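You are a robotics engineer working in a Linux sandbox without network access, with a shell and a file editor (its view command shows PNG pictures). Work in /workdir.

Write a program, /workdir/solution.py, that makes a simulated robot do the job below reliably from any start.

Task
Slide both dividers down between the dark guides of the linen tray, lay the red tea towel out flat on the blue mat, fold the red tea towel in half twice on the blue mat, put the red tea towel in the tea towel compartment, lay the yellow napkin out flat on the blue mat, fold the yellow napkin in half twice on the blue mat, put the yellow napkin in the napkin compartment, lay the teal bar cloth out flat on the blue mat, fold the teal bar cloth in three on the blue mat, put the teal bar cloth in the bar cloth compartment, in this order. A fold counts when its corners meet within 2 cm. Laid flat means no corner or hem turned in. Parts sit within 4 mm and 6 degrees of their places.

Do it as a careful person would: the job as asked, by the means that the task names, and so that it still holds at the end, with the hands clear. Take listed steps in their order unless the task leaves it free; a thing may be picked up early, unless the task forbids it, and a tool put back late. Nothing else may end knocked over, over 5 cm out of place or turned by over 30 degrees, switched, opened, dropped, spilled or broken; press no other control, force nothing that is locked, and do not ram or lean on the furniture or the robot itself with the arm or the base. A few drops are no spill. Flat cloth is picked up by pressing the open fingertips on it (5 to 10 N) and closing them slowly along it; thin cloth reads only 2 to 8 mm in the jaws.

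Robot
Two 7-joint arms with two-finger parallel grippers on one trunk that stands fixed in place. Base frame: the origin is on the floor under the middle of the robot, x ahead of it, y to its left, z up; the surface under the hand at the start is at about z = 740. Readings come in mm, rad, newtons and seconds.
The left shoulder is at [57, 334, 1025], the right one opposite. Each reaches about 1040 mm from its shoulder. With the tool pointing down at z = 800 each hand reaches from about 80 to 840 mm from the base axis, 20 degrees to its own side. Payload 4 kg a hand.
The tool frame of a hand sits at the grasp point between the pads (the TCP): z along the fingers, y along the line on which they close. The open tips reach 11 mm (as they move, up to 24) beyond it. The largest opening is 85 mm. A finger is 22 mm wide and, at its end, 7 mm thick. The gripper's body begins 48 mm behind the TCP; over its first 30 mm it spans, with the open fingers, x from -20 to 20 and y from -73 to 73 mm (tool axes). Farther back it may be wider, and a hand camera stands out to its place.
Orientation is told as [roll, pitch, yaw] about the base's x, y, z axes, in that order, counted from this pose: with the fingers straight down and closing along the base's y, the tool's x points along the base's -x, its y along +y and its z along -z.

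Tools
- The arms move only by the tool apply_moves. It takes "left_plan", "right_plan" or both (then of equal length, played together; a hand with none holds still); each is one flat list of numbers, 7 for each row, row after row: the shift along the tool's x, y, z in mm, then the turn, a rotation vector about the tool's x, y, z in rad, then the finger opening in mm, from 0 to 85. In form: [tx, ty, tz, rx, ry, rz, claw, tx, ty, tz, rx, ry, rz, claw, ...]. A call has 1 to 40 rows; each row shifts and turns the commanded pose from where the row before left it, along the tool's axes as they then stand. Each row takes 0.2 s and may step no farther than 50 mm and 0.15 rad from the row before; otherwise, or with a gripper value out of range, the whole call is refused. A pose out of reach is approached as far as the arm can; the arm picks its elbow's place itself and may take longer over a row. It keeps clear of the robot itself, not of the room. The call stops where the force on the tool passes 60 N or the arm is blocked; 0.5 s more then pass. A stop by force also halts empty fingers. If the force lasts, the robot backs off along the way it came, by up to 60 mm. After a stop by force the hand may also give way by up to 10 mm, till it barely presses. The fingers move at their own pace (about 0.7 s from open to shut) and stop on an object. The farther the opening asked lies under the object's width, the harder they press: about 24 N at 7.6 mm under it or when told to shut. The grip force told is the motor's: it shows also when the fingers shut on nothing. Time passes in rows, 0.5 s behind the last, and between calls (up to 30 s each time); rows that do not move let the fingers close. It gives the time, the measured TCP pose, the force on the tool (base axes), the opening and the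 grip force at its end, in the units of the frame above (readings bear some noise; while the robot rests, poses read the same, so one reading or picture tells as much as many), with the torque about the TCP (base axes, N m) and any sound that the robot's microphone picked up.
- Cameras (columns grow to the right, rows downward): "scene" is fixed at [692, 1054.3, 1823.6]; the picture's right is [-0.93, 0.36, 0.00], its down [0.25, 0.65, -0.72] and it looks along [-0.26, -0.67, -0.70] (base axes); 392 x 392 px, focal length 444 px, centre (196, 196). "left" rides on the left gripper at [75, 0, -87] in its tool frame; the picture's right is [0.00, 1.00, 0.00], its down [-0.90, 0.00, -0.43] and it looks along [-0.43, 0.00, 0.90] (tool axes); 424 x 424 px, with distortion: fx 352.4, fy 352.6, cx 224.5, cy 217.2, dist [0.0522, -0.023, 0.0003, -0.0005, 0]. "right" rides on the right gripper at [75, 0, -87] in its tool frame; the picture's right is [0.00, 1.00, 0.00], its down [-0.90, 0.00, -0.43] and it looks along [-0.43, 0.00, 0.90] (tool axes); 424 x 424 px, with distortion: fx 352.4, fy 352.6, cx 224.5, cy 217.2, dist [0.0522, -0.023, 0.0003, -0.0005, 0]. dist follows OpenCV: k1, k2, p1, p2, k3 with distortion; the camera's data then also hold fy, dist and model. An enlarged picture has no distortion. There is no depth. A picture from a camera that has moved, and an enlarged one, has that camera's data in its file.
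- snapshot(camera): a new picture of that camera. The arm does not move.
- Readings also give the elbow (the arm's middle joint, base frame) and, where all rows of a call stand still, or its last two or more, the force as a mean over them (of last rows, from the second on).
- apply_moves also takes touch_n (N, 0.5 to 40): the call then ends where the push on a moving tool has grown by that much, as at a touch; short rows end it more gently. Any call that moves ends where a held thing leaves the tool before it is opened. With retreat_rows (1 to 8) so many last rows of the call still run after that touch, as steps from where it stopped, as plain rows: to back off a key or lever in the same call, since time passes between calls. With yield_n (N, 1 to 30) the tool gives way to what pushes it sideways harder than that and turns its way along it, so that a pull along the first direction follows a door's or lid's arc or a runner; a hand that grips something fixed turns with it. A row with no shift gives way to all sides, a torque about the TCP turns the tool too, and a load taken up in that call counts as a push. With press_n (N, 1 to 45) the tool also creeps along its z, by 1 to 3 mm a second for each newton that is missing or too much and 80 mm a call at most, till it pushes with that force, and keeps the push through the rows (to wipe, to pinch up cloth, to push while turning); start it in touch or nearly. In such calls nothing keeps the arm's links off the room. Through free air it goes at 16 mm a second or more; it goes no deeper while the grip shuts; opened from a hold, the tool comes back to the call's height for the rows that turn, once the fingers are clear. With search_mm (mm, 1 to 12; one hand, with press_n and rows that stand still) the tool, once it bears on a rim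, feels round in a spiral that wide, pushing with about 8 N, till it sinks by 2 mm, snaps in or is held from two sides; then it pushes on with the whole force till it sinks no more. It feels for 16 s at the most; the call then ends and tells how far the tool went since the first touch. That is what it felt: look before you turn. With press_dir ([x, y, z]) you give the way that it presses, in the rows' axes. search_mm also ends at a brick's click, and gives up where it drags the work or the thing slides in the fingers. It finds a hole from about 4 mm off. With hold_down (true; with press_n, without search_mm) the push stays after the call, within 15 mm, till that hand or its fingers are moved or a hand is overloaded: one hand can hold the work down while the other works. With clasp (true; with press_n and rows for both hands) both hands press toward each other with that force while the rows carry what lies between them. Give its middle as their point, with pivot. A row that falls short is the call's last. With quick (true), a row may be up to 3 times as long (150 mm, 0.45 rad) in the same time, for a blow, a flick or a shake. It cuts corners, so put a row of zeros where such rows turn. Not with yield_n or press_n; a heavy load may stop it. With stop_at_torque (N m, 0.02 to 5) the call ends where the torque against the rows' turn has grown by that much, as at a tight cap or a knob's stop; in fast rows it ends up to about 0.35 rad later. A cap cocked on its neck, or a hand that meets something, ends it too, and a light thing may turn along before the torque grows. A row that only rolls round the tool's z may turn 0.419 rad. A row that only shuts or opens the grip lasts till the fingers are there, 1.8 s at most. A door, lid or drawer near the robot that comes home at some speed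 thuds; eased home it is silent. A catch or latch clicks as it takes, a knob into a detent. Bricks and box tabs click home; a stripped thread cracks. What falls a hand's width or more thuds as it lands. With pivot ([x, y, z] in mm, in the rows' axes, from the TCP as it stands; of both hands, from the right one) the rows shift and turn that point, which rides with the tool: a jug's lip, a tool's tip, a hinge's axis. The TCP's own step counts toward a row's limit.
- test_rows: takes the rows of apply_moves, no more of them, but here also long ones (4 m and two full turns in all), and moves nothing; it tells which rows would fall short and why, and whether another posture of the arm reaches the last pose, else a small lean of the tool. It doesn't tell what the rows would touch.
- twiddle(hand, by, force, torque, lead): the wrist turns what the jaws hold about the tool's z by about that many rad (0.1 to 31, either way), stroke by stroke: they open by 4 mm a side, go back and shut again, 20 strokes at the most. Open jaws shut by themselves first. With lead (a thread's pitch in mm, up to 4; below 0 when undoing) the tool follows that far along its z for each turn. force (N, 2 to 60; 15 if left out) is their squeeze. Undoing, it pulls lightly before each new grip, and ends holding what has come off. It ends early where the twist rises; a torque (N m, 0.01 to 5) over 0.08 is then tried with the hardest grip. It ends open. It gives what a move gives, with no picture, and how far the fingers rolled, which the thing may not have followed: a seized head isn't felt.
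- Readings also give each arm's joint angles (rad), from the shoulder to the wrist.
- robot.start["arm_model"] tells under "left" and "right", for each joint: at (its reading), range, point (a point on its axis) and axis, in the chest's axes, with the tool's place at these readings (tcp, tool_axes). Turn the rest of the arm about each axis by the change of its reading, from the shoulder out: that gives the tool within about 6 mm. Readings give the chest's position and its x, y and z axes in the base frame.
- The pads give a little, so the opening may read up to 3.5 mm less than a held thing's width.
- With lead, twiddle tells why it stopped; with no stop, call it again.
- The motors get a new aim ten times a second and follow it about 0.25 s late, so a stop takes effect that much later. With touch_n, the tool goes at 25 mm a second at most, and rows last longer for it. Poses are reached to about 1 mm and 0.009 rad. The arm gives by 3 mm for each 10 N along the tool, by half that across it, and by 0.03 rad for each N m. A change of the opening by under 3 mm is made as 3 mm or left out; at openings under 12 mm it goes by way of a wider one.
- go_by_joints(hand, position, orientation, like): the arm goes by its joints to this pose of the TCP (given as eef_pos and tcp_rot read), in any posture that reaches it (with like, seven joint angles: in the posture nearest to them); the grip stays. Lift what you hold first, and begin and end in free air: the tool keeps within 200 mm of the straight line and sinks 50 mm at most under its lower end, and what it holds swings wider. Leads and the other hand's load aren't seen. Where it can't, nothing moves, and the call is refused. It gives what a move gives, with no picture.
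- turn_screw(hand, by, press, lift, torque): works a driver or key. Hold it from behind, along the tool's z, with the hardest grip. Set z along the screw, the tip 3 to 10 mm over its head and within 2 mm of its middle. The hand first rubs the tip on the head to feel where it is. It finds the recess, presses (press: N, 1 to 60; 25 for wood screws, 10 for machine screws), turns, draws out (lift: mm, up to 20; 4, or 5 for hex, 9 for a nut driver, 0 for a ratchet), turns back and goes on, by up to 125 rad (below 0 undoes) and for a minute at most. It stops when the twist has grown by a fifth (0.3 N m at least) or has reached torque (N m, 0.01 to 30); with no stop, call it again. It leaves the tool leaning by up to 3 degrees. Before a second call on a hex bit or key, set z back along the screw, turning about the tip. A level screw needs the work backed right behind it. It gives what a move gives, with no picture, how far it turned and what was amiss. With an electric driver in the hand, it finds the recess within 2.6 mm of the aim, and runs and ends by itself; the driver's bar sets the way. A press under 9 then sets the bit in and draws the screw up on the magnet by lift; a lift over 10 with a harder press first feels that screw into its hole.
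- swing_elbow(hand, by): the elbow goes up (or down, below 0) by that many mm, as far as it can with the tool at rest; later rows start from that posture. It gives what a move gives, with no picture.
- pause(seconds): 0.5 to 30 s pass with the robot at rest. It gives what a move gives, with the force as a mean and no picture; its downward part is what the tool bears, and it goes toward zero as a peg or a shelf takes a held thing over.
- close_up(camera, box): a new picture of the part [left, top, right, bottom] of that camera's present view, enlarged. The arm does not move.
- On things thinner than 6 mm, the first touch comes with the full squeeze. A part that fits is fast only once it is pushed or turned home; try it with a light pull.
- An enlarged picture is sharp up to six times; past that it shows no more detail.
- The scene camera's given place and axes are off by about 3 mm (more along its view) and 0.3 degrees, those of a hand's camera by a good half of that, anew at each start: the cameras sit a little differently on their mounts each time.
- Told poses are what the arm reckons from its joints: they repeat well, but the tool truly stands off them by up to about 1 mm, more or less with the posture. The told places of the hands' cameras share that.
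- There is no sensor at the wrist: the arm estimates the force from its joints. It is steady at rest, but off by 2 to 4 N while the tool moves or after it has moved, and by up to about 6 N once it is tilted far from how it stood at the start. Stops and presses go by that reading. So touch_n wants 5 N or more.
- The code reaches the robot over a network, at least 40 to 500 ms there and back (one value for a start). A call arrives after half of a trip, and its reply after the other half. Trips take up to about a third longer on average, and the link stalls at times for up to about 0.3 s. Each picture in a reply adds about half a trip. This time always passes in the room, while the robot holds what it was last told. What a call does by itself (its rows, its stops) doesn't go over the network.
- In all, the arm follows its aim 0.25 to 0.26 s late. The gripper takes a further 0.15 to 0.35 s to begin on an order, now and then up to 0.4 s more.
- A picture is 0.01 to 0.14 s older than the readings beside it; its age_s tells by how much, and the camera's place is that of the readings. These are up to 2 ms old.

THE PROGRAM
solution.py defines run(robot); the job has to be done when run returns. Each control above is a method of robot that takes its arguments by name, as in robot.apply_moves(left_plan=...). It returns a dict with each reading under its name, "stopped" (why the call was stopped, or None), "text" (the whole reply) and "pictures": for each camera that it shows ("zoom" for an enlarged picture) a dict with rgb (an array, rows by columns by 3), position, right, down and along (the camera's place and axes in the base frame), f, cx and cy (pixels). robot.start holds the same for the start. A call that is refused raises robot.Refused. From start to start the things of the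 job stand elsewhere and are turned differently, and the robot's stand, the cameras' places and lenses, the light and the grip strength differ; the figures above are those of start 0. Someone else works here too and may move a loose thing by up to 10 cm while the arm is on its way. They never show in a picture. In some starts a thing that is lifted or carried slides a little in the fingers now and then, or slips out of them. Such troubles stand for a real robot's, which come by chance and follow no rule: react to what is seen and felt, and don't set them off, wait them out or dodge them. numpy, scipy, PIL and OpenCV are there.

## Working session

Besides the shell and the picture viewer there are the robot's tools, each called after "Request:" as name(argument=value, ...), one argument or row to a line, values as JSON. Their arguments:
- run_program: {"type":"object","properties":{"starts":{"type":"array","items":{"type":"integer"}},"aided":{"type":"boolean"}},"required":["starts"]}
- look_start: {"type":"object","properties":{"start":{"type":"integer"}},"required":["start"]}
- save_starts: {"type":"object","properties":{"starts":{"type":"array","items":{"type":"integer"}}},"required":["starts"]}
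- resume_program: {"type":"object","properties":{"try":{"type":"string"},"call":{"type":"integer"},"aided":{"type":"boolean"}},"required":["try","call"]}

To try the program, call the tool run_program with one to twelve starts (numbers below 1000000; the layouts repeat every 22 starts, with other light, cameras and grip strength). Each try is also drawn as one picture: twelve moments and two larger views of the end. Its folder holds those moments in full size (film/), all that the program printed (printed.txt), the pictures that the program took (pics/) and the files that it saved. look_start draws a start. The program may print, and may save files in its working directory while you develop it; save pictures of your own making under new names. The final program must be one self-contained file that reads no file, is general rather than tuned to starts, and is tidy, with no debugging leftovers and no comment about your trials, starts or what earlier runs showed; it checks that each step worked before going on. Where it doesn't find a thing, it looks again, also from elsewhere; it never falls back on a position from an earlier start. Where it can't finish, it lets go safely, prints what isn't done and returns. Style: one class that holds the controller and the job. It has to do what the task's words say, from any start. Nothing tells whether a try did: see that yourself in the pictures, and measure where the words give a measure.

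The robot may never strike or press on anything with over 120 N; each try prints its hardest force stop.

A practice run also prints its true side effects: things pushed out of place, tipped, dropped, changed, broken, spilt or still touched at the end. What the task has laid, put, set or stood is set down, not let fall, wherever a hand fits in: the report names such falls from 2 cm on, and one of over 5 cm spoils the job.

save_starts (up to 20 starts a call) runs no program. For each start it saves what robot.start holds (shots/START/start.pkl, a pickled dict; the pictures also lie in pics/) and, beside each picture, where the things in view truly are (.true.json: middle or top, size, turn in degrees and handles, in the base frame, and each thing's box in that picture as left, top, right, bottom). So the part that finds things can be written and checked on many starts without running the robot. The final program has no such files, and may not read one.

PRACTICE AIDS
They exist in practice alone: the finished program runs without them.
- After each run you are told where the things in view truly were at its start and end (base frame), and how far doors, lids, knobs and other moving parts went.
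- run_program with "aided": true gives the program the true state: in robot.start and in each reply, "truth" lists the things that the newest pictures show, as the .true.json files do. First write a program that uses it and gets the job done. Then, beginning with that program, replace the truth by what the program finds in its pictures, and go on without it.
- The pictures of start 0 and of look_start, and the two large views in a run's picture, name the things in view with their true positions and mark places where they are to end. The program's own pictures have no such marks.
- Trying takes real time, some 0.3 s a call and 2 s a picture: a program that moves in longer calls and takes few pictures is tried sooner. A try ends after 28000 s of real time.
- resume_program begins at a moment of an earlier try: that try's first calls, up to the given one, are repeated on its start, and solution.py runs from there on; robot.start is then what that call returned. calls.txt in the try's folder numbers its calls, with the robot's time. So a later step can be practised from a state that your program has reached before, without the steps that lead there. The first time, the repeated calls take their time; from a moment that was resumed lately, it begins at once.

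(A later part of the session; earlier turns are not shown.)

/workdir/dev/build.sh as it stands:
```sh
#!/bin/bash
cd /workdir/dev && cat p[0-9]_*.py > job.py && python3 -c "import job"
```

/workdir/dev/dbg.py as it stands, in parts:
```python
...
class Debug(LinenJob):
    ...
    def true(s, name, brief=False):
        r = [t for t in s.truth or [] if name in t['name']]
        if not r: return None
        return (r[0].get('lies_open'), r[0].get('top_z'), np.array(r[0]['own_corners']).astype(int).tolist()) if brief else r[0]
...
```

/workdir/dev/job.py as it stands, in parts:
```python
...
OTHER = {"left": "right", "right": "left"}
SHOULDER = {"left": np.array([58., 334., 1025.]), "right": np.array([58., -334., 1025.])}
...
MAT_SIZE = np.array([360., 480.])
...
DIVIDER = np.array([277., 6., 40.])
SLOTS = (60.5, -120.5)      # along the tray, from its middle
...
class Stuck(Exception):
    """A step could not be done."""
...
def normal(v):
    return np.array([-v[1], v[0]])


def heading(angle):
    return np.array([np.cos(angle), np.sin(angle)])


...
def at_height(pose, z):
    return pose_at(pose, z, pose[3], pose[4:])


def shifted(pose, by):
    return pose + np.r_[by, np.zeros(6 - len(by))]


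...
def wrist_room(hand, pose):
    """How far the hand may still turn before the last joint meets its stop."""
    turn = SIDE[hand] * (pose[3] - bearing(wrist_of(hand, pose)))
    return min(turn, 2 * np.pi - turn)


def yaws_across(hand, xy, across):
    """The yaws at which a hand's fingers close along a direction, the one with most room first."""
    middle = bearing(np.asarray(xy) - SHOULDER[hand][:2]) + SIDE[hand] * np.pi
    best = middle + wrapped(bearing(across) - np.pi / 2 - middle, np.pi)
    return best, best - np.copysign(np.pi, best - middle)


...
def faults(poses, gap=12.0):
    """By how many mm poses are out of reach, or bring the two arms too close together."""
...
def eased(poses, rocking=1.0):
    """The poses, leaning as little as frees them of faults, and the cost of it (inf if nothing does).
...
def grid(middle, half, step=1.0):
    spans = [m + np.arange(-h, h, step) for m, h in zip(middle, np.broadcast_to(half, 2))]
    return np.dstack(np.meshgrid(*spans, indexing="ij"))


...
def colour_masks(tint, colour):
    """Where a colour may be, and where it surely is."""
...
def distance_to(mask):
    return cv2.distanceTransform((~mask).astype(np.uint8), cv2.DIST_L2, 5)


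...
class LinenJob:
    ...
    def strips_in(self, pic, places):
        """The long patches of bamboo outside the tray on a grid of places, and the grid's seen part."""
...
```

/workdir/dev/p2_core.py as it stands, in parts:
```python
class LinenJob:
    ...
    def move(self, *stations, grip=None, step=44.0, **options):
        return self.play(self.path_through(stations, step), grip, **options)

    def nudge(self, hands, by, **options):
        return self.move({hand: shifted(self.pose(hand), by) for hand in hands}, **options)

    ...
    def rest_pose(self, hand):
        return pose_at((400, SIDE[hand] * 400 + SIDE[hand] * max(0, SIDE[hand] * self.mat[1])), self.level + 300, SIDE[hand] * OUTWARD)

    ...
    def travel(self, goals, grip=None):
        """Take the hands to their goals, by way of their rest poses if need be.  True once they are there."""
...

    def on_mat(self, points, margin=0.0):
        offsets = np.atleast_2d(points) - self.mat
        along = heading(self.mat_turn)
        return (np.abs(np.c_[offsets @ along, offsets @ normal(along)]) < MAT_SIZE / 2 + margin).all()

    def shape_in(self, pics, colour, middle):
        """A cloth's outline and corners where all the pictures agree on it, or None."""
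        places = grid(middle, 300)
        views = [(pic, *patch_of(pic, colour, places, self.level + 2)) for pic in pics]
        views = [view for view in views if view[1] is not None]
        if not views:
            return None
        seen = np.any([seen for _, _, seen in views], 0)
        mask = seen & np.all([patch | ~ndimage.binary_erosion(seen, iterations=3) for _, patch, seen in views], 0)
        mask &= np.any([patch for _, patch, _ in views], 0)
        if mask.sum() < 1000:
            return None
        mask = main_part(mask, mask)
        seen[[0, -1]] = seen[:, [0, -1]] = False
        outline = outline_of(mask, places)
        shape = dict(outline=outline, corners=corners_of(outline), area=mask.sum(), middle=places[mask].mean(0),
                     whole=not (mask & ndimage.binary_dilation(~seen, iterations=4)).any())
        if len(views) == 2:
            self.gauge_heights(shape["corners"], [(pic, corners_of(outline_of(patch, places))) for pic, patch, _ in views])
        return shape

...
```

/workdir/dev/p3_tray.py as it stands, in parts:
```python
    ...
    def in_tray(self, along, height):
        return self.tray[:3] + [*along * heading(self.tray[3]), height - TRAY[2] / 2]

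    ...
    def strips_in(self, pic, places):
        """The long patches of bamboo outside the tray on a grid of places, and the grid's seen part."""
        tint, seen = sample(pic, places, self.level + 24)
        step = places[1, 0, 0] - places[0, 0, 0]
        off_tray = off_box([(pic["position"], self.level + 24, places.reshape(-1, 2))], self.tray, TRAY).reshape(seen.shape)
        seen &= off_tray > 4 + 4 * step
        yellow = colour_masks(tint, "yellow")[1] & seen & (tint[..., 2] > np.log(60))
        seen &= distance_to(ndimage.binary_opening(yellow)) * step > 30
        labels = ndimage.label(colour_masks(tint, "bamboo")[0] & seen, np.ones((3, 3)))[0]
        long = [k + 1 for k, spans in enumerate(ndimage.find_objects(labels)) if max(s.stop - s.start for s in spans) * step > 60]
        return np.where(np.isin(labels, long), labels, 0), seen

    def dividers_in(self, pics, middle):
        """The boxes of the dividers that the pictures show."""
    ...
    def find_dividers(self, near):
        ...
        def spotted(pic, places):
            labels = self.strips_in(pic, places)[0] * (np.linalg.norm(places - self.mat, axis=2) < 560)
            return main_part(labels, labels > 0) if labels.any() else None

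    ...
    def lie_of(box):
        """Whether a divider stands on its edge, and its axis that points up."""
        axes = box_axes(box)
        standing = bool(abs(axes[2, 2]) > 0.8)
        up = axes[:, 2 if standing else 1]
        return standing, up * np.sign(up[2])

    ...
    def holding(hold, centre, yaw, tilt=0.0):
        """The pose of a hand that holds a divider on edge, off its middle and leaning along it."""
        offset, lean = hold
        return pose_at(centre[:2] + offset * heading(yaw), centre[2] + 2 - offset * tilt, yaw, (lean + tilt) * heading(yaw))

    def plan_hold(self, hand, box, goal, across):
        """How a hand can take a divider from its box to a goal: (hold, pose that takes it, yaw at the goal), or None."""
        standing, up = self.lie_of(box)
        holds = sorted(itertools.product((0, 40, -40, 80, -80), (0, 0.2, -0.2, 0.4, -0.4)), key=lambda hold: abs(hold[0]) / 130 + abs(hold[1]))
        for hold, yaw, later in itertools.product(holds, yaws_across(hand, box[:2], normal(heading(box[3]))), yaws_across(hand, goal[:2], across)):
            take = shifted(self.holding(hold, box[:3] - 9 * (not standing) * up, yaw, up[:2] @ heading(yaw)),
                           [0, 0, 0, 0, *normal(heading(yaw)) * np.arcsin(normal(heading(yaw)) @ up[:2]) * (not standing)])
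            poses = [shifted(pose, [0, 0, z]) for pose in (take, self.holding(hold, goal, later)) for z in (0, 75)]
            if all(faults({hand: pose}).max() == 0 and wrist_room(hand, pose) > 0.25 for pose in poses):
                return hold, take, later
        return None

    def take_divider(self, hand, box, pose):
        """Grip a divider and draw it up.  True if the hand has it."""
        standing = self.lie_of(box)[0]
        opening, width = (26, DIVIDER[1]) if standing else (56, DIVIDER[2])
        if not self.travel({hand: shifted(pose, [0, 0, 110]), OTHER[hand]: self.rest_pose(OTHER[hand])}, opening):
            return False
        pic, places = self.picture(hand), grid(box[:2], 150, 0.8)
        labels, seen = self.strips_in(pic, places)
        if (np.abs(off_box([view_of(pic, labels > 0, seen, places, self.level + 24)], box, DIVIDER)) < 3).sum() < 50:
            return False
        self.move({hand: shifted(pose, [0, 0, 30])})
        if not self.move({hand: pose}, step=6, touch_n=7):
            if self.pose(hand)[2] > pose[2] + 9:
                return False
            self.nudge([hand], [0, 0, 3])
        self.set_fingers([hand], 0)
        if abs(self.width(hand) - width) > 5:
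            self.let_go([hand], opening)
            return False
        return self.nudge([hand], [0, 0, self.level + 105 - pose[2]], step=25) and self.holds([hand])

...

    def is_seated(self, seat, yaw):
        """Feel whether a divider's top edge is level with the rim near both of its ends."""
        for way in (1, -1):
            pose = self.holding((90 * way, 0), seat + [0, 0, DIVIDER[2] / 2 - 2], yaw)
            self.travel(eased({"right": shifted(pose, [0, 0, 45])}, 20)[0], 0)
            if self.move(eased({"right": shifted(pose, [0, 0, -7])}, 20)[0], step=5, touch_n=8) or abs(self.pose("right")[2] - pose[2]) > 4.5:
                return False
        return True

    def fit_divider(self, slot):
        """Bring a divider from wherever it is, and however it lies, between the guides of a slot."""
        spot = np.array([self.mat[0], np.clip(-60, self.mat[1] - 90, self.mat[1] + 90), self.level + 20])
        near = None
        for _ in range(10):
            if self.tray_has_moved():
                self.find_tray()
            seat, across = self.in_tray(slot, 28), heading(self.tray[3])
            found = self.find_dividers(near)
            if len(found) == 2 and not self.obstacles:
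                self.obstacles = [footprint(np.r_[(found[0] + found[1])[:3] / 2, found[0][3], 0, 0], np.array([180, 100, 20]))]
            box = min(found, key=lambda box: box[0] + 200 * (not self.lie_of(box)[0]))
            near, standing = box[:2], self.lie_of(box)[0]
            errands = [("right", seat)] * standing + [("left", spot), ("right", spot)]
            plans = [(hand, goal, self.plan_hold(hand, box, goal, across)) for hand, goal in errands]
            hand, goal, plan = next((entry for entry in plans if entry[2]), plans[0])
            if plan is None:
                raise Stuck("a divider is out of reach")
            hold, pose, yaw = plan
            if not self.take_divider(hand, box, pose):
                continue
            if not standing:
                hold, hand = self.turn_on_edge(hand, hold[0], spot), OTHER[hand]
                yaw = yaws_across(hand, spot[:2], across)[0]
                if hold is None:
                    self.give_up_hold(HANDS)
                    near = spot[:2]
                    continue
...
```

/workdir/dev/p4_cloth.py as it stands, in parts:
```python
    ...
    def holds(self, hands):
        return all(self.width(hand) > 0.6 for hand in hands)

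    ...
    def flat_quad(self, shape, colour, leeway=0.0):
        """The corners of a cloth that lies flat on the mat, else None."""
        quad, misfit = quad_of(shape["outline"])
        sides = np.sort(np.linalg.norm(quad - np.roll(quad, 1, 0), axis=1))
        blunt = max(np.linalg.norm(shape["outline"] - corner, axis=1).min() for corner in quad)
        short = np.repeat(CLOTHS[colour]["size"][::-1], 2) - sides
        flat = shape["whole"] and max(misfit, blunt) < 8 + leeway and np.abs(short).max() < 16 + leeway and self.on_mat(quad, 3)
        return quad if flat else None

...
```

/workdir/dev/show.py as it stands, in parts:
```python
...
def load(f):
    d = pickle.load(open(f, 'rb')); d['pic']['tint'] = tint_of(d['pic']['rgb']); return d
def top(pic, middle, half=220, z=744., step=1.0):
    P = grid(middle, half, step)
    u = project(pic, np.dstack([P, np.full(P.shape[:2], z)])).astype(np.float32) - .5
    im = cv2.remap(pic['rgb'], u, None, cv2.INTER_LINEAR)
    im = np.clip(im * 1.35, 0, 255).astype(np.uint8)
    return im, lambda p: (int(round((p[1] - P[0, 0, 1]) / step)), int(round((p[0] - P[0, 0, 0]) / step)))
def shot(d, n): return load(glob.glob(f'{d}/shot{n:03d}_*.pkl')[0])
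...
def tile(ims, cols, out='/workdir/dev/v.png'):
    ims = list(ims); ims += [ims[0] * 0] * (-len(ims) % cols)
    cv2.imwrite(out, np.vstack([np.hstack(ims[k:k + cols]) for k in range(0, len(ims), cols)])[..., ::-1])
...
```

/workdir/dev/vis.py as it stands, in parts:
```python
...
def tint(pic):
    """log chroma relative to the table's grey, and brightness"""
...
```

View /workdir/runs/030_start6/film.png

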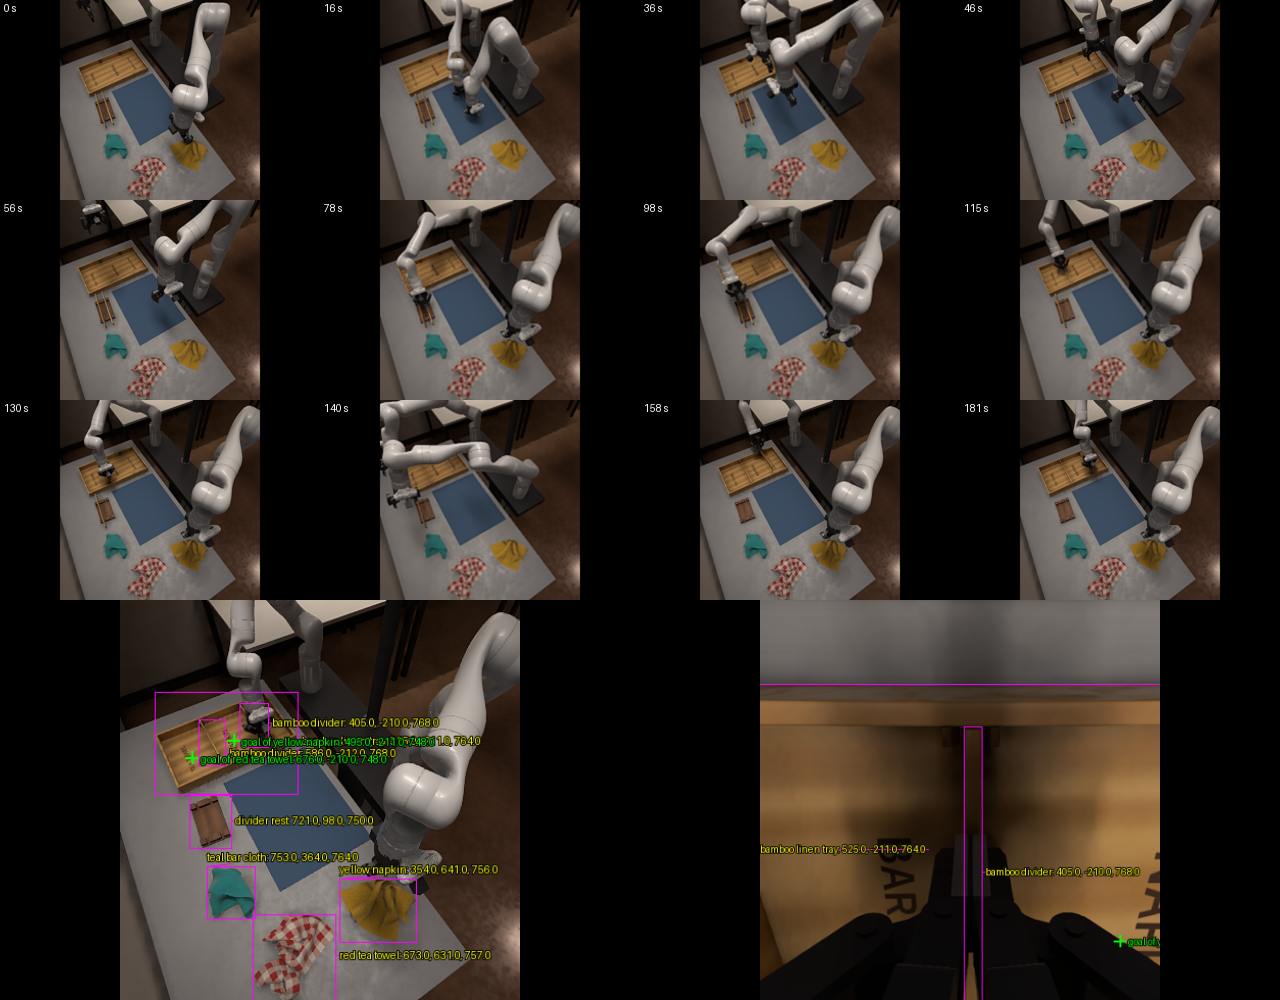

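```bash
cd /workdir/dev; ls ../runs/030_start2 | grep shot | tr '\n' ' '; cat > t2.py <<'P'
from show import *
class R: start={}
d='/workdir/runs/030_start2'
fs=sorted(glob.glob(d+'/shot*.pkl'))
import sys
a=int(sys.argv[1])
S=[shot(d,n) for n in range(a,a+4)]
c=LinenJob(R()); c.__dict__.update(pickle.load(open(d+'/state.pkl','rb')))
ims=[];ms=[]
mid=np.array([440.,-60])
for s in S:
    pic=s['pic']; im,px=top(pic,mid,170,766,0.8); places=grid(mid,170,0.8)
    labels,seen=c.strips_in(pic,places)
    m=im.copy(); m[labels>0]=(255,0,255); ims.append(im[130:300]); ms.append(m[130:300])
tile([ims[0],ms[0],ims[1],ms[1],ims[2],ms[2],ims[3],ms[3]],2)
P
grep -n "dividers_in" ../runs/030_start2/log.txt | head -0
```

```text
shot001_find_mat.pkl shot002_find_mat.pkl shot003_find_mat.pkl shot004_find_mat.pkl shot005_find_mat.pkl shot006_find_mat.pkl shot007_find_mat.pkl shot008_find_mat.pkl shot009_find_mat.pkl shot010_find_mat.pkl shot011_find_mat.pkl shot012_.pkl shot013_tray_at.pkl shot014_tray_at.pkl shot015_tray_has_moved.pkl shot016_fit_divider.pkl shot017_fit_divider.pkl shot018_fit_divider.pkl shot019_fit_divider.pkl shot020_fit_divider.pkl shot021_take_divider.pkl shot022_tray_has_moved.pkl shot023_fit_divider.pkl shot024_fit_divider.pkl shot025_fit_divider.pkl shot026_fit_divider.pkl shot027_take_divider.pkl shot028_tray_has_moved.pkl shot029_tray_has_moved.pkl shot030_fit_divider.pkl shot031_fit_divider.pkl shot032_fit_divider.pkl shot033_fit_divider.pkl shot034_fit_divider.pkl shot035_take_divider.pkl shot036_tray_has_moved.pkl shot037_fit_divider.pkl shot038_fit_divider.pkl shot039_fit_divider.pkl shot040_fit_divider.pkl shot041_fit_divider.pkl shot042_fit_divider.pkl shot043_fit_divider.pkl shot044_fit_divider.pkl shot045_fit_divider.pkl shot046_take_divider.pkl shot047_tray_has_moved.pkl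 shot048_tray_has_moved.pkl shot049_fit_divider.pkl shot050_fit_divider.pkl shot051_fit_divider.pkl shot052_fit_divider.pkl shot053_take_divider.pkl shot054_tray_has_moved.pkl 
```

```bash
cd /workdir/dev; python3 t2.py 37
```

```text
(no output)
```

View /workdir/dev/v.png

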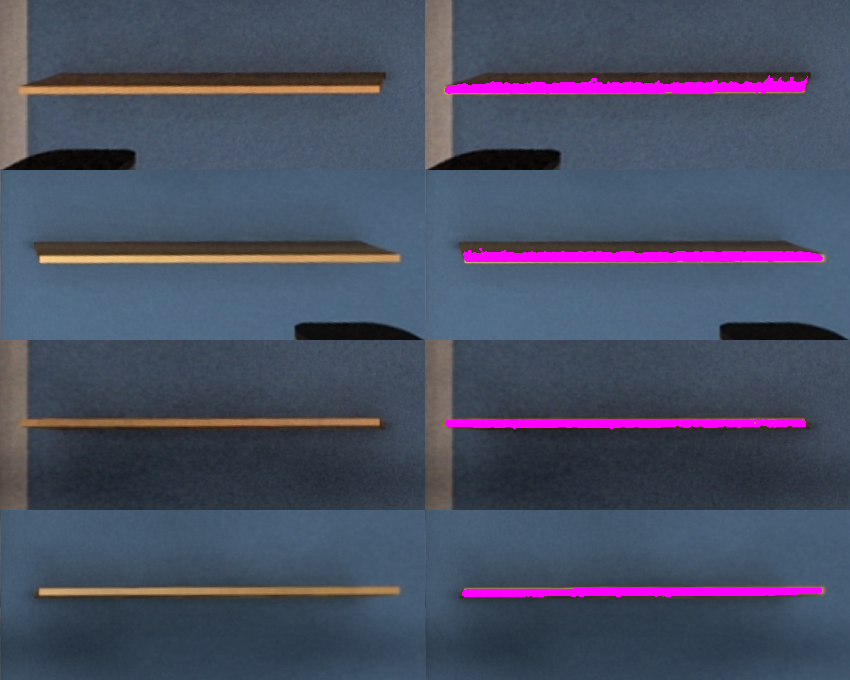

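```bash
cd /workdir/dev; python3 - <<'P'
s=open('p2_core.py').read()
old=s[s.index('    def on_mat'):s.index('    def shape_in')]
new='''    def on_mat(self, points, margin=0.0):
        along = heading(self.mat_turn)
        return (np.abs((points - self.mat) @ np.c_[along, normal(along)]) < MAT_SIZE / 2 + margin).all(-1)

'''
s=s.replace(old,new)
open('p2_core.py','w').write(s)
s=open('p4_cloth.py').read()
s=s.replace("self.on_mat(quad, 3)","self.on_mat(quad, 3).all()")
open('p4_cloth.py','w').write(s)
s=open('p3_tray.py').read()
s=s.replace('''        labels = ndimage.label(colour_masks(tint, "bamboo")[0] & seen, np.ones((3, 3)))[0]
''','''        bamboo = colour_masks(tint, "bamboo")[0]
        shaded = self.on_mat(places, -20) & (tint[..., 1] < 0.02) & (distance_to(bamboo) * step < 18)
        labels = ndimage.label((bamboo | shaded) & seen, np.ones((3, 3)))[0]
''')
s=s.replace('''* (np.linalg.norm(places - self.mat, axis=2) < 560)''','''* (np.linalg.norm(places - self.mat, axis=2) < 560)
            labels *= places[..., 0] > self.mat[0] - MAT_SIZE[0] / 2''')
old=s[s.index('    def plan_hold'):s.index('    def take_divider')]
new='''    def plan_hold(self, hand, box, goal, across):
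        """How a hand can take a divider from its box to a goal: (cost, hold, pose that takes it, yaw at the goal), or None."""
        standing, up = self.lie_of(box)
        options = sorted((abs(offset) / 130 + abs(lean) + 12 * tip, (offset, lean), tip)
                         for offset, lean, tip in itertools.product((0, 40, -40, 80, -80), (0, 0.2, -0.2, 0.4, -0.4), (0, 0.06, 0.12, 0.2)))
        for (cost, hold, tip), yaw, later in itertools.product(options, yaws_across(hand, box[:2], normal(heading(box[3]))),
                                                               yaws_across(hand, goal[:2], across)):
            side = normal(heading(yaw))
            tip *= np.sign(side @ (SHOULDER[hand] - box[:3])[:2])
            take = shifted(self.holding(hold, box[:3] - 9 * (not standing) * up, yaw, up[:2] @ heading(yaw)),
                           [*22 * tip * side * standing, 0, 0, *side * (tip + np.arcsin(side @ up[:2]) * (not standing))])
            poses = [shifted(pose, [0, 0, z]) for pose in (take, self.holding(hold, goal, later)) for z in (0, 75)]
            if all(faults({hand: pose}).max() < 6 and wrist_room(hand, pose) > 0.25 for pose in poses):
                return cost, hold, take, later
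        return None

'''
s=s.replace(old,new)
old=s[s.index('            errands = '):s.index('            if not self.take_divider')]
new='''            errands = [("right", seat, 0)] * standing + [("left", spot, 1), ("right", spot, 1.1)]
            plans = [(plan[0] + price, hand, goal, *plan[1:]) for hand, goal, price in errands
                     for plan in [self.plan_hold(hand, box, goal, across)] if plan]
            if not plans:
                raise Stuck("a divider is out of reach")
            _, hand, goal, hold, pose, yaw = min(plans, key=lambda plan: plan[0])
'''
s=s.replace(old,new)
old=s[s.index('    def is_seated'):s.index('    def fit_divider')]
new='''    def is_seated(self, seat, yaw):
        """Feel whether a divider's top edge is level with the rim near both of its ends."""
        for way in (1, -1):
            pose = self.holding((90 * way, 0), seat + [0, 0, DIVIDER[2] / 2 - 2], yaw)
            self.travel(eased({"right": shifted(pose, [0, 0, 45])}, 20)[0], 0)
            missed = self.move(eased({"right": shifted(pose, [0, 0, -7])}, 20)[0], step=5, touch_n=8)
            height = self.pose("right")[2] - pose[2]
            self.nudge(["right"], [0, 0, 50])
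            if missed or abs(height) > 4.5:
                return False
        return True

'''
s=s.replace(old,new)
s=s.replace("if not self.travel({hand: shifted(pose, [0, 0, 110]), OTHER[hand]: self.rest_pose(OTHER[hand])}, opening):","if not self.travel(eased({hand: shifted(pose, [0, 0, 110]), OTHER[hand]: self.rest_pose(OTHER[hand])})[0], opening):")
s=s.replace("return self.nudge([hand], [0, 0, self.level + 105 - pose[2]], step=25) and self.holds([hand])","return self.move({hand: shifted(pose, [0, 0, 45])}, eased({hand: at_height(pose, self.level + 105)})[0], step=25) and self.holds([hand])")
open('p3_tray.py','w').write(s)
P
./build.sh; cat > t3.py <<'P'
from show import *
class R: start={}
d='/workdir/runs/030_start2'
c=LinenJob(R()); c.__dict__.update(pickle.load(open(d+'/state.pkl','rb')))
for a in (23,37,42,49):
    S=[shot(d,n) for n in range(a,a+4)]
    print(np.round(c.dividers_in([s['pic'] for s in S],np.array([440.,-60])),2), [t['centre'] for t in S[0]['truth'] if t['name']=='bamboo divider'])
import json,time
for n in range(22):
    T=json.load(open(glob.glob(f'/workdir/shots/{n}/pics/*scene*.true.json')[0])); T=T['things'] if isinstance(T,dict) and 'things' in T else T
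    tray=[t for t in T if 'tray' in t['name']][0]; mat=[t for t in T if 'mat' in t['name']][0]
    c.mat=np.array(mat['top'][:2]); c.tray=np.array([*tray['centre'],0,0,0]); out=[]
    for t,slot in zip(sorted([t for t in T if t['name']=='bamboo divider'],key=lambda t:t['centre'][0]),SLOTS):
        box=np.array([*t['centre'],np.radians(t['yaw']),0,0]); seat=c.in_tray(slot,28); spot=np.array([c.mat[0],np.clip(-60,c.mat[1]-90,c.mat[1]+90),762])
        ps=[(p[0]+pr,h[0],g is seat,p[1]) for h,g,pr in (('right',seat,0),('left',spot,1),('right',spot,1.1)) for p in [c.plan_hold(h,box,g,np.array([1.,0]))] if p]
        out.append(min(ps) if ps else None)
    print(n,[o and (round(o[0],2),*o[1:]) for o in out])
P
python3 t3.py
```

```text
[[440.45 -62.9  762.     1.57   0.     0.  ]] [[441.0, -63.0, 762.0], [757.0, -36.0, 766.0]]
[[440.36 -62.42 762.     1.57   0.     0.  ]] [[586.0, -410.0, 768.0], [441.0, -63.0, 762.0]]
[[440.43 -62.33 762.     1.58   0.     0.  ]] [[586.0, -410.0, 768.0], [441.0, -63.0, 762.0]]
[[440.61 -53.89 762.     1.57   0.     0.  ]] [[586.0, -410.0, 768.0], [441.0, -54.0, 762.0]]
0 [(0.2, 'r', True, (0, -0.2)), (1.02, 'r', True, (-80, -0.4))]
1 [(0.2, 'r', True, (0, -0.2)), (0.71, 'r', True, (-40, -0.4))]
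2 [(0.72, 'r', True, (0, 0)), (1.4, 'l', False, (0, -0.4))]
3 [(0.0, 'r', True, (0, 0)), (0.0, 'r', True, (0, 0))]
4 [(0.0, 'r', True, (0, 0)), (0.2, 'r', True, (0, -0.2))]
5 [(0.0, 'r', True, (0, 0)), (0.2, 'r', True, (0, -0.2))]
6 [(0.4, 'r', True, (0, -0.4)), (1.02, 'r', True, (-80, -0.4))]
7 [(0.0, 'r', True, (0, 0)), (1.12, 'r', True, (0, -0.4))]
8 [(0.0, 'r', True, (0, 0)), (0.0, 'r', True, (0, 0))]
9 [(0.0, 'r', True, (0, 0)), (0.2, 'r', True, (0, -0.2))]
10 [(0.0, 'r', True, (0, 0)), (1.12, 'r', True, (0, -0.4))]
11 [(0.0, 'r', True, (0, 0)), (0.2, 'r', True, (0, -0.2))]
12 [(0.0, 'r', True, (0, 0)), (0.2, 'r', True, (0, -0.2))]
13 [(0.0, 'r', True, (0, 0)), (1.44, 'r', True, (0, 0))]
14 [(0.0, 'r', True, (0, 0)), (0.0, 'r', True, (0, 0))]Traceback (most recent call last):
  File "/workdir/dev/t3.py", line 11, in <module>
    tray=[t for t in T if 'tray' in t['name']][0]; mat=[t for t in T if 'mat' in t['name']][0]
         ~~~~~~~~~~~~~~~~~~~~~~~~~~~~~~~~~~~~~^^^
IndexError: list index out of range
```

Request:
run_program(
  starts=[10,4,1,13],
  aided=true,
)

```text
start 10: the program ran to its end; ended at 257 s after 124 calls; force stops 0; side effects: none; picture: runs/031_start10/film.png
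truly, at the start (base frame, mm): bamboo divider middle [738.0, -247.0, 766.0], turned -92.0 degrees; bamboo divider middle [788.0, -248.0, 766.0], turned -92.0 degrees; red tea towel middle [638.0, 249.0, 757.0], its own corners [[732.0, 296.0, 741.0], [762.0, 239.0, 745.0], [671.0, 126.0, 741.0], [484.0, 271.0, 745.0]], 26% lying open; blue mat top [490.0, -140.0, 742.0], turned -90.0 degrees; tea towel compartment top [726.0, -560.0, 748.0], turned -90.0 degrees; yellow napkin middle [391.0, 241.0, 755.0], its own corners [[360.0, 334.0, 741.0], [354.0, 203.0, 741.0], [439.0, 118.0, 741.0], [437.0, 353.0, 741.0]], 36% lying open; napkin compartment top [545.0, -560.0, 748.0], turned -90.0 degrees; teal bar cloth middle [782.0, 27.0, 763.0], its own corners [[840.0, 48.0, 743.0], [773.0, -30.0, 743.0], [847.0, 23.0, 754.0], [742.0, 139.0, 746.0]], 26% lying open; bar cloth compartment top [394.0, -560.0, 748.0], turned -90.0 degrees; divider rest middle [763.0, -247.0, 750.0], turned -92.0 degrees; bamboo linen tray middle [575.0, -560.0, 764.0], turned -90.0 degrees
truly, at the end (base frame, mm): bamboo divider middle [455.0, -558.0, 768.0], turned -90.0 degrees; bamboo divider middle [636.0, -558.0, 768.0], turned -90.0 degrees; red tea towel middle [638.0, 249.0, 757.0], its own corners [[732.0, 296.0, 741.0], [762.0, 239.0, 745.0], [671.0, 126.0, 741.0], [484.0, 271.0, 745.0]], 26% lying open; blue mat top [490.0, -140.0, 742.0], turned -90.0 degrees; tea towel compartment top [726.0, -560.0, 748.0], turned -90.0 degrees; yellow napkin middle [391.0, 241.0, 755.0], its own corners [[360.0, 334.0, 741.0], [354.0, 203.0, 741.0], [439.0, 118.0, 741.0], [437.0, 353.0, 741.0]], 36% lying open; napkin compartment top [545.0, -560.0, 748.0], turned -90.0 degrees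; teal bar cloth middle [782.0, 27.0, 763.0], its own corners [[840.0, 48.0, 743.0], [773.0, -30.0, 743.0], [847.0, 23.0, 754.0], [742.0, 139.0, 746.0]], 26% lying open; bar cloth compartment top [394.0, -560.0, 748.0], turned -90.0 degrees; bamboo linen tray middle [575.0, -560.0, 764.0], turned -90.0 degrees

start 4: the program ran to its end; ended at 230 s after 110 calls; force stops 0; side effects: none; picture: runs/031_start4/film.png
truly, at the start (base frame, mm): bamboo divider middle [699.0, -155.0, 766.0], turned -109.0 degrees; bamboo divider middle [747.0, -171.0, 766.0], turned -109.0 degrees; red tea towel middle [635.0, 327.0, 758.0], its own corners [[724.0, 353.0, 741.0], [736.0, 281.0, 741.0], [690.0, 246.0, 743.0], [520.0, 373.0, 741.0]], 23% lying open; blue mat top [440.0, -90.0, 742.0], turned -90.0 degrees; tea towel compartment top [676.0, -510.0, 748.0], turned -90.0 degrees; yellow napkin middle [360.0, 354.0, 754.0], its own corners [[301.0, 429.0, 741.0], [333.0, 314.0, 742.0], [389.0, 319.0, 777.0], [365.0, 485.0, 741.0]], 38% lying open; napkin compartment top [495.0, -510.0, 748.0], turned -90.0 degrees; teal bar cloth middle [730.0, 55.0, 764.0], its own corners [[795.0, 49.0, 744.0], [712.0, 0.0, 745.0], [790.0, 42.0, 764.0], [703.0, 166.0, 744.0]], 25% lying open; bar cloth compartment top [344.0, -510.0, 748.0], turned -90.0 degrees; bamboo linen tray middle [525.0, -510.0, 764.0], turned -90.0 degrees; divider rest middle [723.0, -163.0, 750.0], turned -109.0 degrees
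truly, at the end (base frame, mm): bamboo divider middle [586.0, -508.0, 768.0], turned 90.0 degrees; bamboo divider middle [405.0, -508.0, 768.0], turned -90.0 degrees; red tea towel middle [635.0, 327.0, 758.0], its own corners [[724.0, 353.0, 741.0], [736.0, 281.0, 741.0], [690.0, 246.0, 743.0], [520.0, 373.0, 741.0]], 23% lying open; blue mat top [440.0, -90.0, 742.0], turned -90.0 degrees; tea towel compartment top [676.0, -510.0, 748.0], turned -90.0 degrees; yellow napkin middle [360.0, 354.0, 754.0], its own corners [[301.0, 429.0, 741.0], [333.0, 314.0, 742.0], [389.0, 319.0, 777.0], [365.0, 485.0, 741.0]], 38% lying open; napkin compartment top [495.0, -510.0, 748.0], turned -90.0 degrees; teal bar cloth middle [730.0, 55.0, 763.0], its own corners [[795.0, 49.0, 744.0], [712.0, 0.0, 745.0], [790.0, 43.0, 764.0], [703.0, 166.0, 744.0]], 26% lying open; bar cloth compartment top [344.0, -510.0, 748.0], turned -90.0 degrees; bamboo linen tray middle [525.0, -510.0, 764.0], turned -90.0 degrees

start 1: the program ran to its end; ended at 292 s after 152 calls; force stops 0; side effects: none; picture: runs/031_start1/film.png
truly, at the start (base frame, mm): bamboo divider middle [743.0, -114.0, 766.0], turned -101.0 degrees; bamboo divider middle [792.0, -124.0, 766.0], turned -101.0 degrees; red tea towel middle [656.0, 362.0, 758.0], its own corners [[732.0, 419.0, 741.0], [763.0, 350.0, 741.0], [724.0, 280.0, 741.0], [620.0, 453.0, 742.0]], 23% lying open; blue mat top [490.0, -40.0, 742.0], turned -90.0 degrees; tea towel compartment top [726.0, -460.0, 748.0], turned -90.0 degrees; yellow napkin middle [430.0, 330.0, 755.0], its own corners [[402.0, 426.0, 741.0], [385.0, 292.0, 743.0], [434.0, 267.0, 758.0], [477.0, 432.0, 741.0]], 33% lying open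; napkin compartment top [545.0, -460.0, 748.0], turned -90.0 degrees; teal bar cloth middle [764.0, 107.0, 762.0], its own corners [[835.0, 109.0, 744.0], [753.0, 18.0, 746.0], [820.0, 66.0, 760.0], [694.0, 223.0, 746.0]], 27% lying open; bar cloth compartment top [394.0, -460.0, 748.0], turned -90.0 degrees; divider rest middle [768.0, -119.0, 750.0], turned -101.0 degrees; bamboo linen tray middle [575.0, -460.0, 764.0], turned -90.0 degrees
truly, at the end (base frame, mm): bamboo divider middle [635.0, -458.0, 768.0], turned -90.0 degrees; bamboo divider middle [454.0, -458.0, 768.0], turned -90.0 degrees; red tea towel middle [656.0, 362.0, 758.0], its own corners [[732.0, 419.0, 741.0], [763.0, 350.0, 741.0], [724.0, 280.0, 741.0], [620.0, 453.0, 742.0]], 23% lying open; blue mat top [490.0, -40.0, 742.0], turned -90.0 degrees; tea towel compartment top [726.0, -460.0, 748.0], turned -90.0 degrees; yellow napkin middle [430.0, 330.0, 755.0], its own corners [[402.0, 426.0, 741.0], [385.0, 292.0, 743.0], [434.0, 267.0, 758.0], [477.0, 432.0, 741.0]], 33% lying open; napkin compartment top [545.0, -460.0, 748.0], turned -90.0 degrees; teal bar cloth middle [764.0, 107.0, 762.0], its own corners [[835.0, 109.0, 744.0], [753.0, 18.0, 746.0], [820.0, 66.0, 760.0], [694.0, 223.0, 746.0]], 27% lying open; bar cloth compartment top [394.0, -460.0, 748.0], turned -90.0 degrees; bamboo linen tray middle [575.0, -460.0, 764.0], turned -90.0 degrees

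start 13: the program ran to its end; ended at 183 s after 80 calls; force stops 0; side effects: none; picture: runs/031_start13/film.png
truly, at the start (base frame, mm): bamboo divider middle [725.0, -168.0, 766.0], turned -80.0 degrees; bamboo divider middle [774.0, -160.0, 766.0], turned -80.0 degrees; red tea towel middle [662.0, 315.0, 758.0], its own corners [[751.0, 336.0, 741.0], [758.0, 265.0, 741.0], [698.0, 208.0, 741.0], [553.0, 363.0, 750.0]], 23% lying open; blue mat top [440.0, -90.0, 742.0], turned -90.0 degrees; tea towel compartment top [676.0, -510.0, 748.0], turned -90.0 degrees; yellow napkin middle [368.0, 321.0, 756.0], its own corners [[320.0, 402.0, 741.0], [333.0, 264.0, 742.0], [401.0, 288.0, 784.0], [410.0, 398.0, 741.0]], 32% lying open; napkin compartment top [495.0, -510.0, 748.0], turned -90.0 degrees; teal bar cloth middle [751.0, 57.0, 762.0], its own corners [[815.0, 68.0, 744.0], [734.0, -24.0, 747.0], [804.0, 39.0, 770.0], [702.0, 164.0, 743.0]], 26% lying open; bar cloth compartment top [344.0, -510.0, 748.0], turned -90.0 degrees; bamboo linen tray middle [525.0, -510.0, 764.0], turned -90.0 degrees; divider rest middle [749.0, -164.0, 750.0], turned -80.0 degrees
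truly, at the end (base frame, mm): bamboo divider middle [586.0, -508.0, 768.0], turned 90.0 degrees; bamboo divider middle [405.0, -508.0, 768.0], turned 90.0 degrees; red tea towel middle [662.0, 315.0, 758.0], its own corners [[751.0, 336.0, 741.0], [758.0, 265.0, 741.0], [698.0, 208.0, 741.0], [553.0, 363.0, 750.0]], 23% lying open; blue mat top [440.0, -90.0, 742.0], turned -90.0 degrees; tea towel compartment top [676.0, -509.0, 748.0], turned -90.0 degrees; yellow napkin middle [368.0, 321.0, 756.0], its own corners [[320.0, 402.0, 741.0], [333.0, 264.0, 742.0], [401.0, 288.0, 784.0], [410.0, 398.0, 741.0]], 32% lying open; napkin compartment top [495.0, -509.0, 748.0], turned -90.0 degrees; teal bar cloth middle [751.0, 56.0, 762.0], its own corners [[815.0, 68.0, 744.0], [734.0, -24.0, 748.0], [804.0, 38.0, 770.0], [702.0, 164.0, 743.0]], 26% lying open; bar cloth compartment top [344.0, -509.0, 748.0], turned -90.0 degrees; bamboo linen tray middle [525.0, -509.0, 764.0], turned -90.0 degrees
```

```bash
cd /workdir; for s in 10 4 1 13; do grep -E "RES true|dropped|< (take|slide|turn|dividers)|> (turn|stand|give)" runs/031_start$s/log.txt | cut -c1-170; echo; done; grep -h -A6 "< tray_has_moved" runs/03[01]_start*/log.txt | grep -E "touch_n': 6" | cut -c1-150
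```

```text
[ 36    81   80] < dividers_in [[ 788.36 -249.6   766.      1.54    0.      0.  ], [ 738.22 -245.58  766.      1.53    0.      0.  ]]
[ 36    81   80] RES true [([738.0, -247.0, 766.0], -92.0, 0), ([788.0, -248.0, 766.0], -92.0, 0)]
[ 42    95   91] < take_divider True
[ 44    98   94] RES dropped
[ 51   108  105] < dividers_in [[ 722.81 -246.13  763.15    1.48    0.01    1.56], [ 788.11 -248.22  766.      1.54    0.      0.  ]]
[ 51   108  105] RES true [([722.0, -246.0, 763.0], -95.0, 90), ([787.0, -248.0, 766.0], -92.0, 0)]
[ 57   120  115] < take_divider True
[ 71   148  142] < slide_in True
[ 79   156  153] < dividers_in [[ 722.11 -246.28  763.97    1.48    0.01    1.53]]
[ 79   156  153] RES true [([722.0, -246.0, 763.0], -95.0, 90), ([636.0, -558.0, 768.0], -90.0, 0)]
[ 85   172  165] < take_divider True
[ 85   172  165] > turn_on_edge right 0 [489.85 -60.   762.  ]
[ 92   192  184] < turn_on_edge [70.00, 0.00]
[ 92   192  184] > stand_divider left [70.00, 0.00] [489.85 -60.   762.  ] 1.57
[104   213  211] < dividers_in [[490.17 -60.67 762.     1.57   0.     0.  ]]
[104   213  211] RES true [([490.0, -60.0, 762.0], 90.0, 0), ([636.0, -558.0, 768.0], -90.0, 0)]
[110   227  224] < take_divider True
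[124   257  258] < slide_in True

[ 32    74   64] < dividers_in [[ 747.24 -170.87  766.      1.26    0.      0.  ], [ 699.55 -154.9   766.      1.26    0.      0.  ]]
[ 32    74   64] RES true [([699.0, -155.0, 766.0], -109.0, 0), ([747.0, -171.0, 766.0], -109.0, 0)]
[ 38    90   78] < take_divider True
[ 40    93   82] RES dropped
[ 47   102   93] < dividers_in [[ 746.3  -170.34  766.      1.26    0.      0.  ], [ 690.64 -160.9   766.      1.26    0.      0.  ]]
[ 47   102   93] RES true [([690.0, -154.0, 780.0], -108.0, 0), ([746.0, -171.0, 766.0], -108.0, 0)]
[ 53   118  106] < take_divider True
[ 55   121  111] RES dropped
[ 62   130  122] < dividers_in [[ 746.61 -170.39  766.      1.26    0.      0.  ], [ 698.68 -156.26  766.      1.26    0.      0.  ]]
[ 62   130  122] RES true [([699.0, -157.0, 766.0], -108.0, 0), ([746.0, -171.0, 766.0], -108.0, 0)]
[ 68   145  144] < take_divider True
[ 82   177  182] < slide_in True
[ 90   185  193] < dividers_in [[ 745.77 -170.78  766.      1.26    0.      0.  ]]
[ 90   185  194] RES true [([586.0, -508.0, 768.0], 90.0, 0), ([746.0, -171.0, 766.0], -108.0, 0)]
[ 96   199  207] < take_divider True
[110   230  241] < slide_in True

[ 32    69   63] < dividers_in [[ 743.11 -115.38  766.      1.37    0.      0.  ], [ 792.33 -124.36  766.      1.38    0.      0.  ]]
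[ 32    69   63] RES true [([743.0, -114.0, 766.0], -101.0, 0), ([792.0, -124.0, 766.0], -101.0, 0)]
[ 38    81   73] < take_divider True
[ 40    84   79] RES dropped
[ 47    92   89] < dividers_in [[ 792.36 -124.44  766.      1.38    0.      0.  ], [ 558.84 -109.99  747.68    1.36   -0.     -1.49]]
[ 47    92   89] RES true [([559.0, -110.0, 745.0], -102.0, 90), ([792.0, -124.0, 766.0], -101.0, 0)]
[ 54   108  102] < take_divider False
[ 61   117  113] < dividers_in [[ 491.   -144.64  746.5     1.36   -0.01    1.55]]
[ 61   117  113] RES true [([492.0, -145.0, 745.0], -102.0, 90), ([792.0, -124.0, 766.0], -101.0, 0)]
[ 67   132  125] < take_divider True
[ 67   132  125] > turn_on_edge left 0 [489.53 -60.   762.  ]
[ 69   137  130] > give_up_hold [left, right]
[ 79   151  144] < dividers_in [[503.72 -65.76 746.4    2.78  -0.     1.56]]
[ 79   151  144] RES true [([504.0, -66.0, 745.0], -21.0, 90), ([792.0, -124.0, 766.0], -101.0, 0)]
[ 85   163  153] < take_divider True
[ 85   163  153] > turn_on_edge left 0 [489.53 -60.   762.  ]
[ 92   181  171] < turn_on_edge [70.00, 0.00]
[ 92   181  171] > stand_divider right [70.00, 0.00] [489.53 -60.   762.  ] -1.57
[104   201  195] < dividers_in [[490.15 -59.05 762.     1.56   0.     0.  ]]
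[104   201  195] RES true [([490.0, -59.0, 762.0], 90.0, 0), ([792.0, -124.0, 766.0], -101.0, 0)]
[110   215  208] < take_divider True
[124   245  241] < slide_in True
[132   253  252] < dividers_in [[ 792.31 -124.43  766.      1.37    0.      0.  ]]
[132   253  252] RES true [([635.0, -458.0, 768.0], -90.0, 0), ([792.0, -124.0, 766.0], -101.0, 0)]
[138   265  262] < take_divider True
[152   292  293] < slide_in True

[ 32    76   71] < dividers_in [[ 725.56 -167.27  766.      1.74    0.      0.  ], [ 774.72 -156.25  766.      1.74    0.      0.  ]]
[ 32    76   71] RES true [([725.0, -168.0, 766.0], -80.0, 0), ([774.0, -160.0, 766.0], -80.0, 0)]
[ 38    93   86] < take_divider True
[ 52   126  120] < slide_in True
[ 60   135  132] < dividers_in [[ 774.74 -156.31  766.      1.74    0.      0.  ]]
[ 60   135  132] RES true [([586.0, -508.0, 768.0], 90.0, 0), ([774.0, -160.0, 766.0], -80.0, 0)]
[ 66   150  152] < take_divider True
[ 80   182  194] < slide_in True

[ 42    87   94]     . apply 8 {'touch_n': 6} r[ 586 -400  834] w6.1 F[ 0.2 -0.2  1.1]
[ 60   130  140]     . apply 7 {'touch_n': 6} r[ 585 -409  834] w5.9 F[-0.3 -0.9 -0.2] stopped in row 7 (right hand): the force on the tool changed by
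[111   225  232]     . apply 7 {'touch_n': 6} r[ 403 -401  833] w5.9 F[-1.9  0.2  0.1]
[136   273  283]     . apply 7 {'touch_n': 6} r[ 404 -408  834] w5.9 F[ 0.3  0.6 -2.1] stopped in row 6 (right hand): the force on the tool changed by
[ 62   112  128]     . apply 8 {'touch_n': 6} r[ 586 -226  832] w6.0 F[ 0.7  1.3 -0.6]
[ 88   163  177]     . apply 8 {'touch_n': 6} r[ 404 -304  826] w6.0 F[ 0.  -0.7 -0.6] stopped in row 8 (right hand): the force on the tool changed by
[114   225  221]     . apply 8 {'touch_n': 6} r[ 635 -455  835] w5.9 F[ 0.7 -2.7 -1. ]
[142   273  271]     . apply 7 {'touch_n': 6} r[ 453 -505  836] w5.9 F[ 0.8 -3.7 -1.8]
[ 61   127  123]     . apply 7 {'touch_n': 6} r[ 635 -565  832] w6.0 F[ 0.  -2.8 -0.2]
[114   237  238]     . apply 7 {'touch_n': 6} r[ 454 -555  834] w6.0 F[-0.1 -4.1 -1.2]
[ 42   104   98]     . apply 7 {'touch_n': 6} r[ 587 -504  834] w6.0 F[-0.5 -4.   1. ]
[ 70   161  167]     . apply 7 {'touch_n': 6} r[ 406 -506  835] w6.0 F[ 1.2 -0.9  0.9] stopped in row 6 (right hand): the force on the tool changed by
[ 72   155  156]     . apply 7 {'touch_n': 6} r[ 587 -505  834] w5.9 F[-2.  -2.2  0.1]
[100   208  219]     . apply 7 {'touch_n': 6} r[ 406 -512  833] w5.9 F[-1.7 -4.3 -1.5]
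```

```bash
cd /workdir; sed -n '/^\[ 47 /,/^\[ 55 /p;/^\[ 65 /,/^\[ 73 /p' runs/031_start1/log.txt | grep "    \." | cut -c1-260
```

```text
[ 48   100   95]     . apply 26  l[ 561 -111  875] w56.6 F[0.2 1.1 0.8] r[ 401 -441 1067] w56.2 F[ 1.2  0.7 -1.5]
[ 50   101   97]     . apply 2  l[ 560 -110  796] w56.6 F[0.8 0.1 1.3]
[ 51   103   98]     . apply 6 {'touch_n': 7} l[ 560 -110  765] w56.6 F[-0.9  1.6  1.6]
[ 52   105   99]     . apply 1  l[ 561 -111  766] w0.0 F[ 0.9 -1.2  4. ]
[ 53   107  101]     . apply 1  l[ 561 -111  765] w56.2 F[-1.4  0.4  0.3]
[ 54   108  102]     . apply 2  l[ 561 -110  824] w56.2 F[0.9 1.2 0.2]
[ 65   129  121]     . apply 6 {'touch_n': 7} l[ 490 -144  763] w56.2 F[-0.4  0.   2.5]
[ 66   130  123]     . apply 1  l[ 491 -144  765] w40.2 F[-0.1 -0.2  4. ]
[ 67   132  125]     . apply 5  l[ 491 -145  870] w40.2 F[ 0.7 -0.5 -0.4]
[ 68   134  126]     . apply 1  r[ 401 -439 1066] w40.2 F[ 1.1 -1.3 -0.8]
[ 69   137  130]     . apply 15  l[490 -49 867] w22.2 F[-1.1 -0.3  0.5] stopped in row 15 (left hand): the held thing left the tool; the commanded pose is now the measured one
[ 70   141  133]     . apply 12  l[528 136 774] w0.0 F[-1.1 -0.6  0.3] r[ 439 -255  782] w40.2 F[ 1.5  0.  -1.5]
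[ 71   143  135]     . apply 1  l[528 136 774] w35.5 F[-1.4 -0.2  1.4] r[ 439 -255  782] w35.9 F[ 1.6  0.1 -1.2]
[ 72   144  136]     . apply 2  l[528 136 834] w35.9 F[-0.7 -0.4 -1.4] r[ 439 -255  841] w35.9 F[ 0.6  1.  -1. ]
```

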